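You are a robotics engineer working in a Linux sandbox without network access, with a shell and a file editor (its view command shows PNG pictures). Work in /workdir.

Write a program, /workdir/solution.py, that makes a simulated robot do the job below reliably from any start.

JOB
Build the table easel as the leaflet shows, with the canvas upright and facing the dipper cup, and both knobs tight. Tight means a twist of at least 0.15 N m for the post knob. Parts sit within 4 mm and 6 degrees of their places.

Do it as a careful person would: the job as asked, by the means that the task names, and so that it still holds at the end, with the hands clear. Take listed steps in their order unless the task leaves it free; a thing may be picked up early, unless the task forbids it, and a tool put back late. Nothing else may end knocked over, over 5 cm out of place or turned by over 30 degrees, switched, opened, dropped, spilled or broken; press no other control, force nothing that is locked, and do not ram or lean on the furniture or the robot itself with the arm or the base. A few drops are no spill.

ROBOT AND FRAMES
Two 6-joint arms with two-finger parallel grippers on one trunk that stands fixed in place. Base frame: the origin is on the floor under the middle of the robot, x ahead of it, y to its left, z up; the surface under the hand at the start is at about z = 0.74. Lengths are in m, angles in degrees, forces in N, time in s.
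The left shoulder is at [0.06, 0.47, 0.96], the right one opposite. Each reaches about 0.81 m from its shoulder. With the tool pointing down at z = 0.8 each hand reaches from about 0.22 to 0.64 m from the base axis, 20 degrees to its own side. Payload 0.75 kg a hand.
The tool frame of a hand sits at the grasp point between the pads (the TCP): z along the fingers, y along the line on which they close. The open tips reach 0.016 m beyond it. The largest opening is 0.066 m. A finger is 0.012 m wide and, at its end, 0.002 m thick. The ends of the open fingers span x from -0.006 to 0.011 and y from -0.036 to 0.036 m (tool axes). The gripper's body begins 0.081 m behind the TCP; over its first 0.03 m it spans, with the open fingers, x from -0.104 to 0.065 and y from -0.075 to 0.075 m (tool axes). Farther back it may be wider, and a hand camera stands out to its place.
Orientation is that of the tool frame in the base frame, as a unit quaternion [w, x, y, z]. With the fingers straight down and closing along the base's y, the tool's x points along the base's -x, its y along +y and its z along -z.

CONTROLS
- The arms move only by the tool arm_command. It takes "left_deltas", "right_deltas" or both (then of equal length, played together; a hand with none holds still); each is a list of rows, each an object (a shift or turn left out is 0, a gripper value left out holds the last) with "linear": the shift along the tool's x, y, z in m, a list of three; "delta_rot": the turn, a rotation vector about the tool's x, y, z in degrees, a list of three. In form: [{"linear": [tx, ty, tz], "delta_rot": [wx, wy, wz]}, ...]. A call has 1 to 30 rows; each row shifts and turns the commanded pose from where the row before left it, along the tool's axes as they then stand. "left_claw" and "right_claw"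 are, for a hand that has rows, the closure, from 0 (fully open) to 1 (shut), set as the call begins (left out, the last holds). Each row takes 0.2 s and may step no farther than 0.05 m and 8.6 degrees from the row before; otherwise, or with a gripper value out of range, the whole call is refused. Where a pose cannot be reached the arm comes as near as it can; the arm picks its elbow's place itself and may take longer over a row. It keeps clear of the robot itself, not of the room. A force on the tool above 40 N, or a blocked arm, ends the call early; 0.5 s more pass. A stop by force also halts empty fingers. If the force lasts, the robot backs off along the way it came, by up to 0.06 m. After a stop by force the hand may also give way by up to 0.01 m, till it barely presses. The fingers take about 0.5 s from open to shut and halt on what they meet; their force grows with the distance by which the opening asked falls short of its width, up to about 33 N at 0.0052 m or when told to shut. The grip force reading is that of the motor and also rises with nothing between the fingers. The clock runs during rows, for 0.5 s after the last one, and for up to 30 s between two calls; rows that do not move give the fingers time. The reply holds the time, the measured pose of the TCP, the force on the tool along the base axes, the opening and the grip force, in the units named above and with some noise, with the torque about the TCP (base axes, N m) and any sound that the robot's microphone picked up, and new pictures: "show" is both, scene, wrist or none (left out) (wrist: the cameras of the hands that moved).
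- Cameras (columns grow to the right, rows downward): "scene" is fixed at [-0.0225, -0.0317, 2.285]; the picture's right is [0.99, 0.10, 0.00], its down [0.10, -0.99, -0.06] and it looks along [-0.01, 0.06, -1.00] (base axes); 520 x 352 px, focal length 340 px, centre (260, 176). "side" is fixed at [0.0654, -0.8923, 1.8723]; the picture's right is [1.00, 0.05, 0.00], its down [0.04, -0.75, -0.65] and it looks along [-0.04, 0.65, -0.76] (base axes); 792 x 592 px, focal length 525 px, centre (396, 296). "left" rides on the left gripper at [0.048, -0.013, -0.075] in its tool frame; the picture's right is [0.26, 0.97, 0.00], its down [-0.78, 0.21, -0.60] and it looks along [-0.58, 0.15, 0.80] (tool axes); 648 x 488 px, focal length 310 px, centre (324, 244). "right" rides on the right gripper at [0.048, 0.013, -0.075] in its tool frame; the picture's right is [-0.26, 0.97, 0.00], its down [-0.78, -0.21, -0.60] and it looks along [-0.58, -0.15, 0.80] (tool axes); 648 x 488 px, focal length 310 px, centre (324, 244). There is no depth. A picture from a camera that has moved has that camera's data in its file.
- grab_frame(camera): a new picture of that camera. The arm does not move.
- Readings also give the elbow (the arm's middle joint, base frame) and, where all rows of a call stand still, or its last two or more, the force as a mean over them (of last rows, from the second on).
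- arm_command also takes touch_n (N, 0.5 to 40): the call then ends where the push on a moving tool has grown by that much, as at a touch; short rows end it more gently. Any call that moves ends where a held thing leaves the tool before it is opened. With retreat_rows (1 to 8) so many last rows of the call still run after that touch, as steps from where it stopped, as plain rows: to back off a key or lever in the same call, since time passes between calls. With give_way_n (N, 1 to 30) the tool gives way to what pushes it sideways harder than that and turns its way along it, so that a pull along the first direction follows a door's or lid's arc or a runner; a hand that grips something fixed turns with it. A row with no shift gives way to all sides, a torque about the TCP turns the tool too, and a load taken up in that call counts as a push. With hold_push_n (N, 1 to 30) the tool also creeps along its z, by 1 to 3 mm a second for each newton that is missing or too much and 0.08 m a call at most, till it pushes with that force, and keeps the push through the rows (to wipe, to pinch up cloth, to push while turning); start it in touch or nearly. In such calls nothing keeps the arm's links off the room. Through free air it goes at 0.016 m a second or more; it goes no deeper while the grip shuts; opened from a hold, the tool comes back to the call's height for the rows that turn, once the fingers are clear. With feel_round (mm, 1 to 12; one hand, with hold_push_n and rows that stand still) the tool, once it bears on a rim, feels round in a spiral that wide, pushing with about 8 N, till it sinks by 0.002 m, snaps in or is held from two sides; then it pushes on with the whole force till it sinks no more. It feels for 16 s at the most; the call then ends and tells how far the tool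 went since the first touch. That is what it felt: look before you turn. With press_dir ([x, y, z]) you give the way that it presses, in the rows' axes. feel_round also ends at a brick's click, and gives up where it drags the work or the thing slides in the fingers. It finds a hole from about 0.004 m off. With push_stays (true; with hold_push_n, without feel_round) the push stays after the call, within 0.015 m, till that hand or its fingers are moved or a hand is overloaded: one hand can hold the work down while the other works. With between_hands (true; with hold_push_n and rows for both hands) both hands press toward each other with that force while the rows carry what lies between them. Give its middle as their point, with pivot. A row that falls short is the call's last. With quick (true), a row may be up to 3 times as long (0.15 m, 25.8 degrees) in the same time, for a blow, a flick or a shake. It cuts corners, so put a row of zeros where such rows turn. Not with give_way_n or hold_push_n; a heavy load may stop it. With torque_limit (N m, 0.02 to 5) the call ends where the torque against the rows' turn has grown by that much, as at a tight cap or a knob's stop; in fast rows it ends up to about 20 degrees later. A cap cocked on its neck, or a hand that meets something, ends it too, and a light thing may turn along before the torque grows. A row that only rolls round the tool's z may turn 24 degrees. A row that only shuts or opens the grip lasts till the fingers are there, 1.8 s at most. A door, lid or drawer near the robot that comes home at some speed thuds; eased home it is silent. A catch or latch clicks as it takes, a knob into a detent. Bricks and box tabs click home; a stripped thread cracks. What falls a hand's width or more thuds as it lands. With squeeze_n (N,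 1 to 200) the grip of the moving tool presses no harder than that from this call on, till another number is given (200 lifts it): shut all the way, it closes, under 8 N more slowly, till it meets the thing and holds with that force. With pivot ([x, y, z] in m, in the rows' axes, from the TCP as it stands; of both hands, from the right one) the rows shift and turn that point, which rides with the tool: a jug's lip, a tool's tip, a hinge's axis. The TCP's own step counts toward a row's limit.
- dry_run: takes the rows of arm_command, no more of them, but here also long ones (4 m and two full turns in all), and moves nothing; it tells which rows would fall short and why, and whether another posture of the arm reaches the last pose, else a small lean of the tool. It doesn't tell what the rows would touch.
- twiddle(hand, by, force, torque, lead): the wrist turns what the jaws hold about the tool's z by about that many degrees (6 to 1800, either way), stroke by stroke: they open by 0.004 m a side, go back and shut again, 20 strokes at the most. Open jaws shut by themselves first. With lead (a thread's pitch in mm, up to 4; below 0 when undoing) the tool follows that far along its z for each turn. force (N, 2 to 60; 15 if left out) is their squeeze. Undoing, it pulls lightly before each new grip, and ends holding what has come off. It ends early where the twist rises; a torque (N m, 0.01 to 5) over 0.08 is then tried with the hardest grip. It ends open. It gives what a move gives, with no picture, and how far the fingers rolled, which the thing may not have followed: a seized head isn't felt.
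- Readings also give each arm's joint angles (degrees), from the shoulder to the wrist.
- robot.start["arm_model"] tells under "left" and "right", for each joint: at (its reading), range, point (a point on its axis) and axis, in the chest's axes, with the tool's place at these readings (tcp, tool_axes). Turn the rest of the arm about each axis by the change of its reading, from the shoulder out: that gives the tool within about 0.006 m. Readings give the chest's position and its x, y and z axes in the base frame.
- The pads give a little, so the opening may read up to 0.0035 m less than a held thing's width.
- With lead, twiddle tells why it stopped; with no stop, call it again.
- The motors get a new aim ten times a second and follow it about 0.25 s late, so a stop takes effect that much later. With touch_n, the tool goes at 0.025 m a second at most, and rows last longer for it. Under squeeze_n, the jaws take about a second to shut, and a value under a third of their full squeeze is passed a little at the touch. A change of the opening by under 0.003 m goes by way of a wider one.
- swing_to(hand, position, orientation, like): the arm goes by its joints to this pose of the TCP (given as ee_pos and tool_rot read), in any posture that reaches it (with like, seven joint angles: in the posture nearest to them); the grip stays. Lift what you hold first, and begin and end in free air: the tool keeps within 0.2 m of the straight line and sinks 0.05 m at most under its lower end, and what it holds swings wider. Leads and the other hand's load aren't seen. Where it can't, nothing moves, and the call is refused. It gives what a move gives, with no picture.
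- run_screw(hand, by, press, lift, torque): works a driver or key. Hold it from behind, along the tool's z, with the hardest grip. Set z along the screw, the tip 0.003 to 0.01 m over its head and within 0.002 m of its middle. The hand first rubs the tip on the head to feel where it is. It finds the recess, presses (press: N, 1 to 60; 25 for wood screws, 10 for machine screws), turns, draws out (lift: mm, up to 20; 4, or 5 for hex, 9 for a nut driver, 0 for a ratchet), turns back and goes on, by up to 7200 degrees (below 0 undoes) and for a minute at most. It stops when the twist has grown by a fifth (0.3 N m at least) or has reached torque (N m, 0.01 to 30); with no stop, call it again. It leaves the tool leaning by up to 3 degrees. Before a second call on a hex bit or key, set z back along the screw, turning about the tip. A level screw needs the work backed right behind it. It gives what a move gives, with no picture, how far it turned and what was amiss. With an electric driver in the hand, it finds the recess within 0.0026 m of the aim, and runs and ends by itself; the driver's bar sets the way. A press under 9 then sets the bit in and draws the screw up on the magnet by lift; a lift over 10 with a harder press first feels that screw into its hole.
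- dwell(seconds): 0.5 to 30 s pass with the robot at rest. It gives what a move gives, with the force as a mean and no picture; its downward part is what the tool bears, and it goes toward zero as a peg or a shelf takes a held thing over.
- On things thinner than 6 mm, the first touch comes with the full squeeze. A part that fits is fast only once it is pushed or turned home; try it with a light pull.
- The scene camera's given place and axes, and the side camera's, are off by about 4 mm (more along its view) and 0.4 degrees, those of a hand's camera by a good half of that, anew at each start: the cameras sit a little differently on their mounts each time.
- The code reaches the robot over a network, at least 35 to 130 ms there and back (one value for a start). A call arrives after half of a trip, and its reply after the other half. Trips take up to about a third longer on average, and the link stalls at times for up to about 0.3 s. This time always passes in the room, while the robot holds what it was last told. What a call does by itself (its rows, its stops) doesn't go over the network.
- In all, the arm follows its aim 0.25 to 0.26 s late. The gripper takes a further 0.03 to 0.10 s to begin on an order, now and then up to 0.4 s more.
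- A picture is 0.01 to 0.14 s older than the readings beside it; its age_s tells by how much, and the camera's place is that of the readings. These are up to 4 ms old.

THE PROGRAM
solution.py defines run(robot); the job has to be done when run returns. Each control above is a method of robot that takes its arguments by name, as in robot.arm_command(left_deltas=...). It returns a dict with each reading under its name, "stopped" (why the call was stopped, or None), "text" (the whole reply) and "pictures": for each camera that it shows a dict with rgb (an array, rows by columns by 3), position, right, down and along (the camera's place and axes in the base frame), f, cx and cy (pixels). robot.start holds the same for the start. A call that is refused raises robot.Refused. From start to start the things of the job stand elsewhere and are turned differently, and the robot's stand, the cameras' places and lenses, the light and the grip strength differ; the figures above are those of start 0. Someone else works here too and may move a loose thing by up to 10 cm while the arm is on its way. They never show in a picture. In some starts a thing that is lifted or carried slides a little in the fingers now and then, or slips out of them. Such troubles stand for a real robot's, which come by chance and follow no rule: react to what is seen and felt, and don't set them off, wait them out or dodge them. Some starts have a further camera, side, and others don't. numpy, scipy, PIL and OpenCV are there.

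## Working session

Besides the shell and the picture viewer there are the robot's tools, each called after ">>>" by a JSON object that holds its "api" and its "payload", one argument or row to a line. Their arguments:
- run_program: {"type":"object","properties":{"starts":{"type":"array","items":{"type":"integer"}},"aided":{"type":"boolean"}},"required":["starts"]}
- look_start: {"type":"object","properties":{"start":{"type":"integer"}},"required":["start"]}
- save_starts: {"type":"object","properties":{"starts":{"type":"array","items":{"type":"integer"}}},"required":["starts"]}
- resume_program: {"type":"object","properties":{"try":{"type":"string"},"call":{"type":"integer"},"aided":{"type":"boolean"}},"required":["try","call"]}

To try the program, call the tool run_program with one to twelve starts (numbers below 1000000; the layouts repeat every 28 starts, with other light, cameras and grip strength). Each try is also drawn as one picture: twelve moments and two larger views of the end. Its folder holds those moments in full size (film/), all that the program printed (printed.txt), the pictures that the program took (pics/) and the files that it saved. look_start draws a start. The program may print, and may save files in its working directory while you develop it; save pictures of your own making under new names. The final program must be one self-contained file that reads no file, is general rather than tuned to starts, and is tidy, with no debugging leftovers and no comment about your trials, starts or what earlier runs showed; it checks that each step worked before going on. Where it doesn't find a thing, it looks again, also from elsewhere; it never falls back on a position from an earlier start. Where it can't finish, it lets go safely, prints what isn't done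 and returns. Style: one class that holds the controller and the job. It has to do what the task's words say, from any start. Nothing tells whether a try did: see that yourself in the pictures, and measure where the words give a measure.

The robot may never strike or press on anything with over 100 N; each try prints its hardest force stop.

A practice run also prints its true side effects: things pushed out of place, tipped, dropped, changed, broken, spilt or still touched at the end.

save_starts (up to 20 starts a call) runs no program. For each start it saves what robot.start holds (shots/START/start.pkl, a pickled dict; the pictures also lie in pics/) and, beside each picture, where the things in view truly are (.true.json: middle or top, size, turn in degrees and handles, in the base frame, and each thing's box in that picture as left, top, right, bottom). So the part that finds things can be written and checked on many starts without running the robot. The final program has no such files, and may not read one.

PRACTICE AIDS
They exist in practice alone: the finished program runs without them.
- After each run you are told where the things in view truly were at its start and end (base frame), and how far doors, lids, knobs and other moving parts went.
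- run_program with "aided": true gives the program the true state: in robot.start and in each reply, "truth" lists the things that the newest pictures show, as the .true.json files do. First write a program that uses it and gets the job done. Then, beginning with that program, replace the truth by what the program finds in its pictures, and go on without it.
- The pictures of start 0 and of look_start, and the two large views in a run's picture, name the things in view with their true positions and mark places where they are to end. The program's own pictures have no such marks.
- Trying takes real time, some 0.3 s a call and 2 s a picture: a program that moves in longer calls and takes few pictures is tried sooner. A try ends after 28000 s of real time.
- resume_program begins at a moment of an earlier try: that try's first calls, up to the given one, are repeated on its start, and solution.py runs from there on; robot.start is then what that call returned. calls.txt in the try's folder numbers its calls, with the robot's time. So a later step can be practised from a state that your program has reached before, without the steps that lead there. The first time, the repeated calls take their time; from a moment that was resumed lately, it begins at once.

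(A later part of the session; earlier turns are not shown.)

```bash
cd /workdir; cat src/g_handle.py src/i_job.py src/z_main.py; cat exp/common.py exp/full.py; cat tools/devlib.py; cat mk.py mkx.sh
```

```text
    # ------------------------------------------------------------ taking and leaving

    def take(self, move):
        """Closes the hand on the thing as planned."""
        arm, thing = move.arm, move.thing
        self.swing(self.other(arm), PARKED)
        self.set_jaws(arm, move.opening)
        self.swing(arm, self.solve(arm, way_out(thing.pose @ move.grip, LIFT), move.bend))
        self.locate(thing, self.look(arm))
        goal = shift(0, 0, -8 * abs(move.grip[2, 1])) @ thing.pose @ move.grip
        self.glide(arm, way_out(goal, LIFT))
        self.glide(arm, shift(0, 0, 3) @ goal, 6)
        self.settle(arm, goal, tolerance=1)
        self.set_jaws(arm, 0)
        if not -3.5 < arm.opening + 1 - GRIPS[thing.kind].width < (3.5 if move.final else 9):
            self.release(move, LIFT)
            raise LookupError(f"the fingers missed the {thing.kind}", thing)
        arm.load, arm.grip, arm.hold, move.origin = thing, move.grip, inv(move.grip), thing.pose

    def release(self, move, rise):
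        arm, move.arm.load = move.arm, None
        self.set_jaws(arm, move.opening)
        self.glide(arm, way_out(self.tool(arm, arm.target), rise), 8)

    def lift(self, arm):
        self.glide(arm, shift(0, 0, LIFT) @ self.tool(arm, arm.target), 5)

    def put_down(self, move, spot):
        """Carries the thing to a spot and leaves it there as it stood when it was taken."""
        arm, thing = move.arm, move.thing
        self.swing(arm, self.solve(arm, shift(0, 0, LIFT) @ spot @ move.grip))
        for height, pace in ((LIFT, 10), (6, 6), (-1.5, 2)):
            self.glide(arm, shift(0, 0, height) @ spot @ move.grip, pace)
        thing.pose = spot
        self.release(move, LIFT)
        self.locate(thing, self.look(arm))

    def relay(self, move):
        self.take(move)
        self.lift(move.arm)
        self.put_down(move, move.goal)

    def drag(self, move):
        """Slides the foot along its path, allowing more and more for the arm's lag."""
        arm = move.arm
        self.take(move)
        tools = move.path @ move.grip
        for some in np.array_split(tools[1:], len(tools) // 6 + 1):
            self.follow(arm, np.vstack([self.line(arm, a, b, 8) for a, b in
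                                        zip([self.tool(arm, arm.target), *some], some)]))
        self.foot.pose = on_table(*self.foot.pose[:2, 3], heading(self.foot.pose))
        self.release(move, LIFT)
        self.view_foot(arm)

    def view_foot(self, arm):
        corners = apply(self.foot.pose, grid((-100, 100), (-70, 70), PLATE + 1))
        self.go_and_see(arm, corners, (280, 320), (55, 70, 85))
        views = self.look(arm)
        self.locate(self.foot, views)
        self.learn_from_easel(views)

    def see_load(self, arm, views):
        """Finds how the load lies between the pads, where it can slide and swing but not askew.
        Gives how firmly they hold it."""
        load, pad = arm.load, self.tool(arm) @ shift(*PAD)
        ideal = self.tool(arm) @ inv(arm.grip)
        slid = untwist(inv(pad) @ load.pose @ inv(ideal) @ pad) * (1, 0, 1, 0, 1, 0)
        load.pose = pad @ twist(slid) @ inv(pad) @ ideal
        firm = BETWEEN_PADS @ carried_over(inv(load.pose) @ pad)
        slides = grid(span(10, 1), 0, span(10, 1), 0, span(14, 1), 0)
        tries = []
        for start in (load.pose, hunt(views, [load], pad, slides, self.things) @ load.pose):
            load.pose = start
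            fit(views, [(load, firm)], self.things, (6, 4, 3, 2))
            tries.append((load.support - 0.08 * len(tries), load.pose))
        load.support, load.pose = max(tries, key=lambda result: result[0])
        arm.hold = inv(self.tool(arm)) @ load.pose
        return firm

    def mounted(self, *kinds):
        return [step.part for step in self.steps
                if step.part and (step.kind in kinds or not kinds)]

    def measure(self, arm, watchers):
        """Finds how the load lies in the hand and how the easel stands, as that hand sees them."""
        views, load = self.look(*watchers), arm.load
        self.fit_easel(views, (load, self.see_load(arm, views[:1])))
        arm.hold = inv(self.tool(arm)) @ load.pose

    def fit_easel(self, views, *others):
        """Finds the foot, the mounted parts and the other things, as the first camera sees them."""
        easel, sideways = [self.foot, *self.mounted()], grid(span(6, .5), span(6, .5), 0, 0, 0, 0)
        self.set_easel(on_table(*self.foot.pose[:2, 3], heading(self.foot.pose)))
        self.set_easel(hunt(views[:1], easel, views[0].pose, sideways, self.things) @ self.foot.pose)
        for view in views[1:]:
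            error = hunt([view], easel + [thing for thing, _ in others], view.pose, sideways, self.things)
            view.pose = inv(error) @ view.pose
        loose = [(self.foot, ON_SITE)] + [(part, MOUNTED) for part in easel[1:]]
        fit(views, loose + list(others), self.things, view_holds=[STEADY, ADRIFT][:len(views)])

    def set_easel(self, pose):
        self.foot.pose = pose
        for part in self.mounted():
            part.pose = pose @ part.seat

    # ------------------------------------------------------------ mounting

    def guides(self, step):
        """The things that the part of this step fits into or onto."""
        if step.kind in ("post", "cup"):
            return [self.foot]
        if step.kind == "canvas":
            return self.mounted("ledge")
        return [post for post in self.mounted("post") if abs(step.seat - post.seat)[0, 3] < 99]

    def on_the_way(self, step, seat, height):
        """The pose of the part at this height over its seat, in line with its guides."""
        pose = shift(0, 0, height) @ seat
        places, offsets = [], []
        for guide in self.guides(step):
            ideal = np.eye(4) if guide is self.foot else guide.seat
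            spots = self.fitting_points(step, pose)
            if guide.kind == "post":
                spots = np.array([[*ideal[:2, 3], min(pose[2, 3], STUD_TOP)]])
            places.append(spots)
            offsets.append(apply(inv(self.foot.pose) @ guide.pose @ inv(ideal), spots) - spots)
        places, offsets = np.vstack(places), np.vstack(offsets)
        arms = places[:, 0] - places[:, 0].mean()
        yaw = np.degrees(arms @ offsets[:, 1] / (arms @ arms + 1))
        return self.foot.pose @ shift(*offsets.mean(0)) @ pose @ turn(Z, yaw)

    @staticmethod
    def fitting_points(step, pose):
        """Where the underside of the part meets its guides."""
        reach = {"ledge": 80, "clamp": 80, "rail": 80, "canvas": 60}.get(step.kind, 0)
        return apply(pose, grid((-reach, reach), 10 * (step.kind == "ledge"), 0))

    def offset(self, step, seat, height, part):
        """How far the part's fitting points are from where they should be at this height."""
        return (self.fitting_points(step, part.pose)
                - self.fitting_points(step, self.on_the_way(step, seat, height)))

    def mount(self, step, move):
        """Carries the part over its seat, lowers it home and sees that it stays there."""
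        arm, part = move.arm, move.thing
        seat = step.seat @ turn(Z, 90 * np.round(heading(inv(self.foot.pose) @ move.goal) / 90))

        def tool_at(height):
            return self.on_the_way(step, seat, height) @ inv(arm.hold)

        if step.kind == "knob":
            seat = seat @ turn(Z, 150 + SIDE[arm.hand] * self.solve(arm, tool_at(0))[5])
        self.swing(arm, self.solve(arm, tool_at(step.rise)))
        watchers = self.post_watchers(arm, step, seat, tool_at)
        self.measure(arm, watchers)
        self.glide(arm, tool_at(step.rise))
        for aside in shift(*grid((0, 1, -1), (0, 1, -1), 0).T):
            self.glide(arm, tool_at(step.entry + 6), 6)
            self.measure(arm, watchers)
            self.settle(arm, aside @ tool_at(step.entry + 3), self.fitting_points(step, arm.hold))
            if self.lower(step, seat, watchers, lambda height: aside @ tool_at(height)):
                break
        else:
            self.glide(arm, tool_at(step.rise))
            self.put_down(move, move.origin)
            return False
        if step.kind == "knob":
            self.tighten(move, tool_at)
        self.release(move, step.rise)
        step.part, part.seat = part, seat
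        views = self.look(*watchers)
        self.fit_easel(views)
        self.learn_from_easel(views)
        return True

    def post_watchers(self, arm, step, seat, tool_at):
        """Brings the other hand's camera to where it sees the fit from another side, if it can.
        Gives the arms that watch."""
        helper = self.other(arm)
        stroke = self.solve(arm, np.array([tool_at(h) for h in np.linspace(0, step.rise, 5)]))
        mouth = self.fitting_points(step, self.on_the_way(step, seat, step.entry))
        sight = unit(mouth.mean(0) - (tool_at(step.entry) @ CAMERA[arm.hand])[:3, 3])
        watching = self.go_and_see(helper, np.vstack([mouth + (0, 0, 2), mouth + (0, 0, 8)]),
                                   np.array([130, 170, 220]) + norm(mouth[0] - mouth[1]) / 2,
                                   (15, 25, 35, 45), sight, self.body(arm, stroke).reshape(-1, 4))
        return [arm, helper][:1 + watching]

    def lower(self, step, seat, watchers, tool_at):
        """Lowers the part into its fit. False if it catches on the way."""
        arm = watchers[0]
        inside = max(step.entry - 8, -1.5)
        further = np.linspace(inside, -1.5, int(inside / 30) + 2)[1:]
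        for height in [inside, *further[:9 * (step.kind != "knob" and inside > 0)]]:
            self.glide(arm, tool_at(height), 2.5 if height == inside else 5)
            if height in (inside, -1.5):
                self.measure(arm, watchers)
            if self.offset(step, seat, max(height, 0), arm.load)[:, 2].max() > self.slack_for(step, height):
                return False
        return True

    @staticmethod
    def slack_for(step, height):
        return 2.5 if height < 0 else 4.5

    def tighten(self, move, tool_at):
        """Screws the knob down its stud, stroke by stroke, until it resists as a tight one does."""
        arm, knob, firm_strokes = move.arm, move.thing, 0
        arm.load, goal = None, tool_at(3)
        for _ in range(14):
            turned, greatest = self.wind(arm)
            firm_strokes += greatest > FIRM
            if greatest > TIGHT or firm_strokes == 2:
                return
            self.set_jaws(arm, 44)
            self.glide(arm, shift(0, 0, 10) @ self.tool(arm, arm.target), 5)
            self.roll(arm, -turned)
            self.settle(arm, goal, tolerance=1)
            self.set_jaws(arm, 0)
            if abs(arm.opening + 1 - SCREWING.width) > 3:
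                self.release(move, LIFT)
                raise LookupError("the knob came off its stud", knob)
        raise RuntimeError("a knob does not become tight")

    def wind(self, arm):
        """One stroke of the wrist, in steps that get shorter as the twist grows. Gives the angle
        turned and the greatest twist."""
        turned = greatest = felt = stalled = 0
        while turned < 290 and greatest < TIGHT and stalled < 20:
            degrees = np.clip((TIGHT - felt) / 0.01, 3, 18)
            replies = [self.roll(arm, degrees, pace=10)]
            axis = self.tool(arm)[:3, 2]
            while len(replies) < (3 if -axis @ replies[0][arm.hand + "_wrist_torque"] > 0.1 else 1):
                replies.append(self.robot.dwell(seconds=0.5))
            felt = -axis @ np.mean([reply[arm.hand + "_wrist_torque"] for reply in replies], axis=0)
            stalled = stalled + degrees if greatest > max(felt, 0.12) else 0
            turned, greatest = turned + degrees, max(greatest, felt)
        return turned, greatest

    # ------------------------------------------------------------ the job

    def persist(self, action, tries, failure):
        """Repeats an action until it reports success, finding again whatever goes astray."""
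        for _ in range(tries):
            try:
                if action():
                    return
            except LookupError as mishap:
                reason, lost = mishap.args
                print(f"Looking again: {reason}.")
                self.seek(lost)
        raise RuntimeError(failure)

    def prepare(self):
        """One move toward having the foot at its site and each part where it can be mounted from.
        True if nothing is left to do."""
        path, _ = self.foot_path(self.site)
        if path is None:
            raise RuntimeError("there is no free way for the foot")
        for step in self.steps:
            if not step.prepared or step.kind in LOOSE and self.swept(path, self.candidates(step)[:1]):
                move = self.plan_clearing(step, path)
                if move:
                    self.relay(move)
                step.prepared = True
                if move:
                    return False
        miss = untwist(inv(self.site) @ self.foot.pose)
        if norm(miss[:2]) < 10 and abs(miss[5]) < 4:
            self.site = self.foot.pose
            return True
        move = self.plan_drag(path)
        if move is None:
            raise RuntimeError("the foot cannot be brought within reach of both hands")
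        self.drag(move)
        return False

    def advance(self, step):
        """One move for a step of the leaflet. True if the step is done."""
        self.site = on_table(*self.foot.pose[:2, 3], heading(self.foot.pose))
        move = self.plan(step)
        if move is None:
            raise RuntimeError(f"the {step.kind} cannot be reached")
        if not move.final:
            self.relay(move)
            return False
        self.take(move)
        self.lift(move.arm)
        return self.mount(step, move)

    def build(self):
        self.persist(self.survey, 2, "the cameras could not be calibrated")
        self.choose_site()
        self.persist(self.prepare, 25, "the foot could not be brought to its place")
        for step in self.steps:
            self.persist(functools.partial(self.advance, step), 8, f"the {step.kind} does not go in")
        self.park()

    def run(self):
        try:
            self.build()
        except (RuntimeError, self.robot.Refused) as trouble:
            print(f"Stopped: {trouble}.")

def run(robot):
    EaselBuilder(robot).run()
class Com(Base):
    def err(s,arm,goal,pt=(0,0,0)):
        T=s.tool(arm); return np.r_[(apply(T,np.array([pt]))-apply(goal,np.array([pt])))[0],untwist(T@inv(goal))[3:]]
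    def F(s,arm): return s.robot.last[arm.hand+'_ft_force']
    def look(s,*arms):
        s.looked=EaselBuilder.look(s,*arms); return s.looked
    def vs(s,t):
        T=[tpose(x) for x in s.robot.seen.values() if KIND.get(x['name'])==t.kind]
        if not T: return ''
        P=min(T,key=lambda P:norm(P[:3,3]-t.pose[:3,3])); p=t.shape.period
        return 'err %.0f/%.0f'%(norm((P-t.pose)[:3,3]),abs((heading(inv(P)@t.pose)+p/2)%p-p/2))
    def find(s,kind,views,mosaic):
        t=EaselBuilder.find(s,kind,views,mosaic); s.p('find',kind,t.pose[:3,3].round(0),'%.0f m %.2f s %.2f'%(heading(t.pose),t.merit,t.support),s.vs(t)); return t
    def calibrate(s):
        r=EaselBuilder.calibrate(s); s.p('calib',len(r),'med %.1f max %.1f'%(np.median(r),r.max()),r[-2:].round(1)); return r
    def locate(s,t,views):
        T=t.pose
        try: EaselBuilder.locate(s,t,views)
        finally: s.p('  locate',t.kind,untwist(inv(T)@t.pose)[[0,1,2,5]].round(1),'sup %.2f/%.0f'%(t.support,t.shown),s.vs(t)); s.show(views,[t])
    def take(s,m):
        s.p('take',m.thing.kind,m.arm.hand,'cost %.0f tilt %.0f'%(m.cost,np.degrees(np.arcsin(-m.grip[2,0]))),m.thing.pose[:3,3].round(0),'final' if m.final else m.goal[:2,3]); EaselBuilder.take(s,m); s.p('  grip %.1f'%m.arm.opening,s.robot.last[m.arm.hand+'_grasp_force'],s.err(m.arm,m.thing.pose@m.grip).round(1))
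    def fit_easel(s,views,*others):
        F=s.foot.pose; EaselBuilder.fit_easel(s,views,*others); others=[o[0] for o in others]; L=[s.foot,*s.mounted()]
        f=lambda T:' '.join('%.1f'%x for x in untwist(T))
        s.p('  foot',f(inv(F)@s.foot.pose),'|',' '.join('%s %.2f/%.0f'%(x.kind,x.support,x.shown) for x in (L[:3]+L[3:][-1:]+others)),'' if others or len(L)<2 else 'SEAT '+f(inv(s.foot.pose@L[-1].seat)@L[-1].pose)); s.show(views,L+list(others))
    def measure(s,arm,watchers):
        H=arm.hold; EaselBuilder.measure(s,arm,watchers); s.p('  hold',untwist(inv(H)@arm.hold).round(1),len(watchers))
    def offset(s,step,seat,h,part):
        o=EaselBuilder.offset(s,step,seat,h,part); s.p('  h %.1f'%h,o.ravel().round(1)); return o
    def settle(s,arm,goal,points=((0,0,0),),tolerance=.6):
        n=s.robot.n; EaselBuilder.settle(s,arm,goal,points,tolerance); s.p('  settled in',s.robot.n-n,(apply(s.tool(arm),np.array(points))-apply(goal,np.array(points))).ravel().round(1))
    def wind(s,arm):
        r=EaselBuilder.wind(s,arm); s.p('  wind %.0f %.2f'%r,'%.1f'%arm.opening); return r
    def follow(s,arm,path,**o):
        r=EaselBuilder.follow(s,arm,path,**o)
        if arm.load is s.foot and s.foot: s.p('  drag lag',s.err(arm,s.tool(arm,arm.target)).round(1),s.F(arm))
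        return r
    def prepare(s):
        s.ck('prepare'); return EaselBuilder.prepare(s)
    def advance(s,step):
        s.ck('step '+step.kind); return EaselBuilder.advance(s,step)
    def choose_site(s):
        s.ck('surveyed'); EaselBuilder.choose_site(s); s.p('site',s.site[:2,3],heading(s.site))
    def build(s):
        if not s.sightings: s.persist(s.survey,2,'calib')
        if s.site is None: s.choose_site()
        if not s.mounted(): s.persist(s.prepare,25,'prepare')
        for step in s.steps:
            if not step.part: s.persist(functools.partial(s.advance,step),8,step.kind)
        s.park()
class Dev(Com):
    def main(s): s.run()

# ================= DEV =================
import pickle, io, time, os, base64, traceback
np.set_printoptions(suppress=True, linewidth=200, precision=2)
KIND={'leaflet':'leaflet','easel foot':'foot','easel post':'post','square collar':'collar','grooved ledge':'ledge','landscape canvas':'canvas','clamp bar':'clamp','head rail':'rail','dipper cup':'cup','post knob':'knob','canvas rest':'rest','post holder':'holder'}
class Proxy:
    def __init__(s,robot,n=0): s.r=robot; s.start=robot.start; s.Refused=robot.Refused; s.n=n; s.log=[]; s.truth=robot.start.get('truth'); s.t=robot.start['time']; s.ctl=None; s.seen={}; s.last=robot.start
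    def __getattr__(s,name):
        def call(**k):
            d=getattr(s.r,name)(**k); s.n+=1; s.last=d
            if d.get('truth'):
                s.truth=d['truth']
                for t in s.truth: s.seen[t['name'],tuple(np.round(t['centre'],2))]=t
            s.t=d.get('time',s.t)
            if d.get('stopped'): print('   STOPPED',s.n,name,d['stopped'])
            s.log.append((s.n,name,k,{a:b for a,b in d.items() if a not in('pictures','truth')}))
            return d
        return call
class Pk(pickle.Pickler):
    def persistent_id(s,o):
        for k,v in SHAPES.items():
            if o is v: return k
class Un(pickle.Unpickler):
    def persistent_load(s,k): return SHAPES[k]
def dumps(o):
    f=io.BytesIO(); Pk(f).dump(o); return f.getvalue()
def loads(b): return Un(io.BytesIO(b)).load()
def tpose(t): return shift(*(np.array(t['centre'])*1000-[0,0,t['size'][2]*500]))@turn(Z,t['yaw'])
def draw(view,things,scene,z=1):
    im=cv2.resize(np.clip(view.image[...,::-1],0,255).astype(np.uint8),None,fx=z,fy=z,interpolation=cv2.INTER_CUBIC)
    for t in things:
        for p in (outline(view,t,scene).pixels+.5)*z-.5: cv2.circle(im,(int(p[0]*16),int(p[1]*16)),10+3*z,(0,0,255),-1,cv2.LINE_AA,4)
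    return im
class Base(EaselBuilder):
    def __init__(s,robot,state=None):
        s.moves=[]; s.meta=[]
        if state:
            n,d=loads(state); s.__dict__.update(d); s.robot=Proxy(robot,n)
            if 'left_ee_pos' in robot.start: s.read(robot.start)
        else: EaselBuilder.__init__(s,Proxy(robot))
    def p(s,*a): print('[%d %.0fs]'%(s.robot.n,s.robot.t),*a)
    def state(s): return {k:v for k,v in s.__dict__.items() if k not in('robot','moves','meta','looked')}
    def ck(s,tag=''):
        open('ck_%d.pkl'%s.robot.n,'wb').write(dumps((s.robot.n,s.state()))); s.p('CK',tag,'cpu %.0f'%time.process_time())
    def steer(s,arm,aims,**o):
        q0=arm.joints; a0=arm.aim; r=EaselBuilder.steer(s,arm,aims,**o); s.moves.append((s.robot.n,'steer',arm.hand,q0,a0,np.array(aims),arm.joints,arm.load and arm.load.kind)); return r
    def swing_leg(s,arm,joints):
        q0=arm.joints; a0=arm.aim
        try: EaselBuilder.swing_leg(s,arm,joints)
        except s.robot.Refused as e: s.p('REFUSED',q0,joints,e); raise
        s.moves.append((s.robot.n,'swing',arm.hand,q0,a0,arm.aim[None],arm.joints,arm.load and arm.load.kind))
    def make_view(s,arm,picture):
        v=EaselBuilder.make_view(s,arm,picture); v.n=s.robot.n
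        s.meta.append(dumps(dict(n=v.n,hand=v.hand,joints=v.joints,pose=v.pose,balls=v.balls,opening=arm.opening,tune=arm.tune,things=[(t.kind,t.pose) for t in s.things if hasattr(t,"kind")],truth=s.robot.last.get('truth'))))
        return v
    def show(s,views,things,tag='',z=1):
        cv2.imwrite('dbg_%03d%s.jpg'%(views[0].n,tag),np.hstack([draw(v,things,s.things,z) for v in views]))
    def tr(s,*kinds):
        for t in s.robot.truth or []:
            if KIND.get(t['name']) in kinds: print('    truth',t['name'],t['centre'],t['yaw'],t['tilt'],t['foot_top_z'],{k:v for k,v in t.items() if k not in('name','centre','size','yaw','tilt','box','foot_top_z')} or '')
    def get(s,kind): return [t for t in s.things if t.kind==kind]
    def finish(s):
        pickle.dump((s.moves,s.meta,s.robot.log),open('trace.pkl','wb'))
def run(robot):
    c=Dev(robot,base64.b64decode(STATE) if STATE else None); t=time.time()
    try: c.main()
    except Exception: traceback.print_exc(file=__import__('sys').stdout)
    finally: c.ck('end'); c.finish(); print('real %.0f s cpu %.0f'%(time.time()-t,time.process_time()))
#!/usr/bin/env python3
"""mk.py [exp.py [run call]] -> solution.py ; without args: the final file"""
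import sys,glob,base64,os
os.chdir('/workdir')
parts=sorted(glob.glob('src/*.py')); src=''.join(open(f).read() for f in parts)
open('tools/easel.py','w').write(src+open('tools/devlib.py').read())
if len(sys.argv)>1:
    st=''
    if len(sys.argv)>3: st=base64.b64encode(open(glob.glob('runs/%s*/ck_%s.pkl'%(sys.argv[2],sys.argv[3]))[0],'rb').read()).decode()
    src+=open('tools/devlib.py').read()+open(sys.argv[1]).read()+'\nSTATE=%r\n'%st
compile(src,'solution.py','exec'); open('solution.py','w').write(src)
#!/bin/bash
cd /workdir; f=$1; shift; cat exp/common.py exp/$f.py > /tmp/exp.py; ./mk.py /tmp/exp.py "$@"
```

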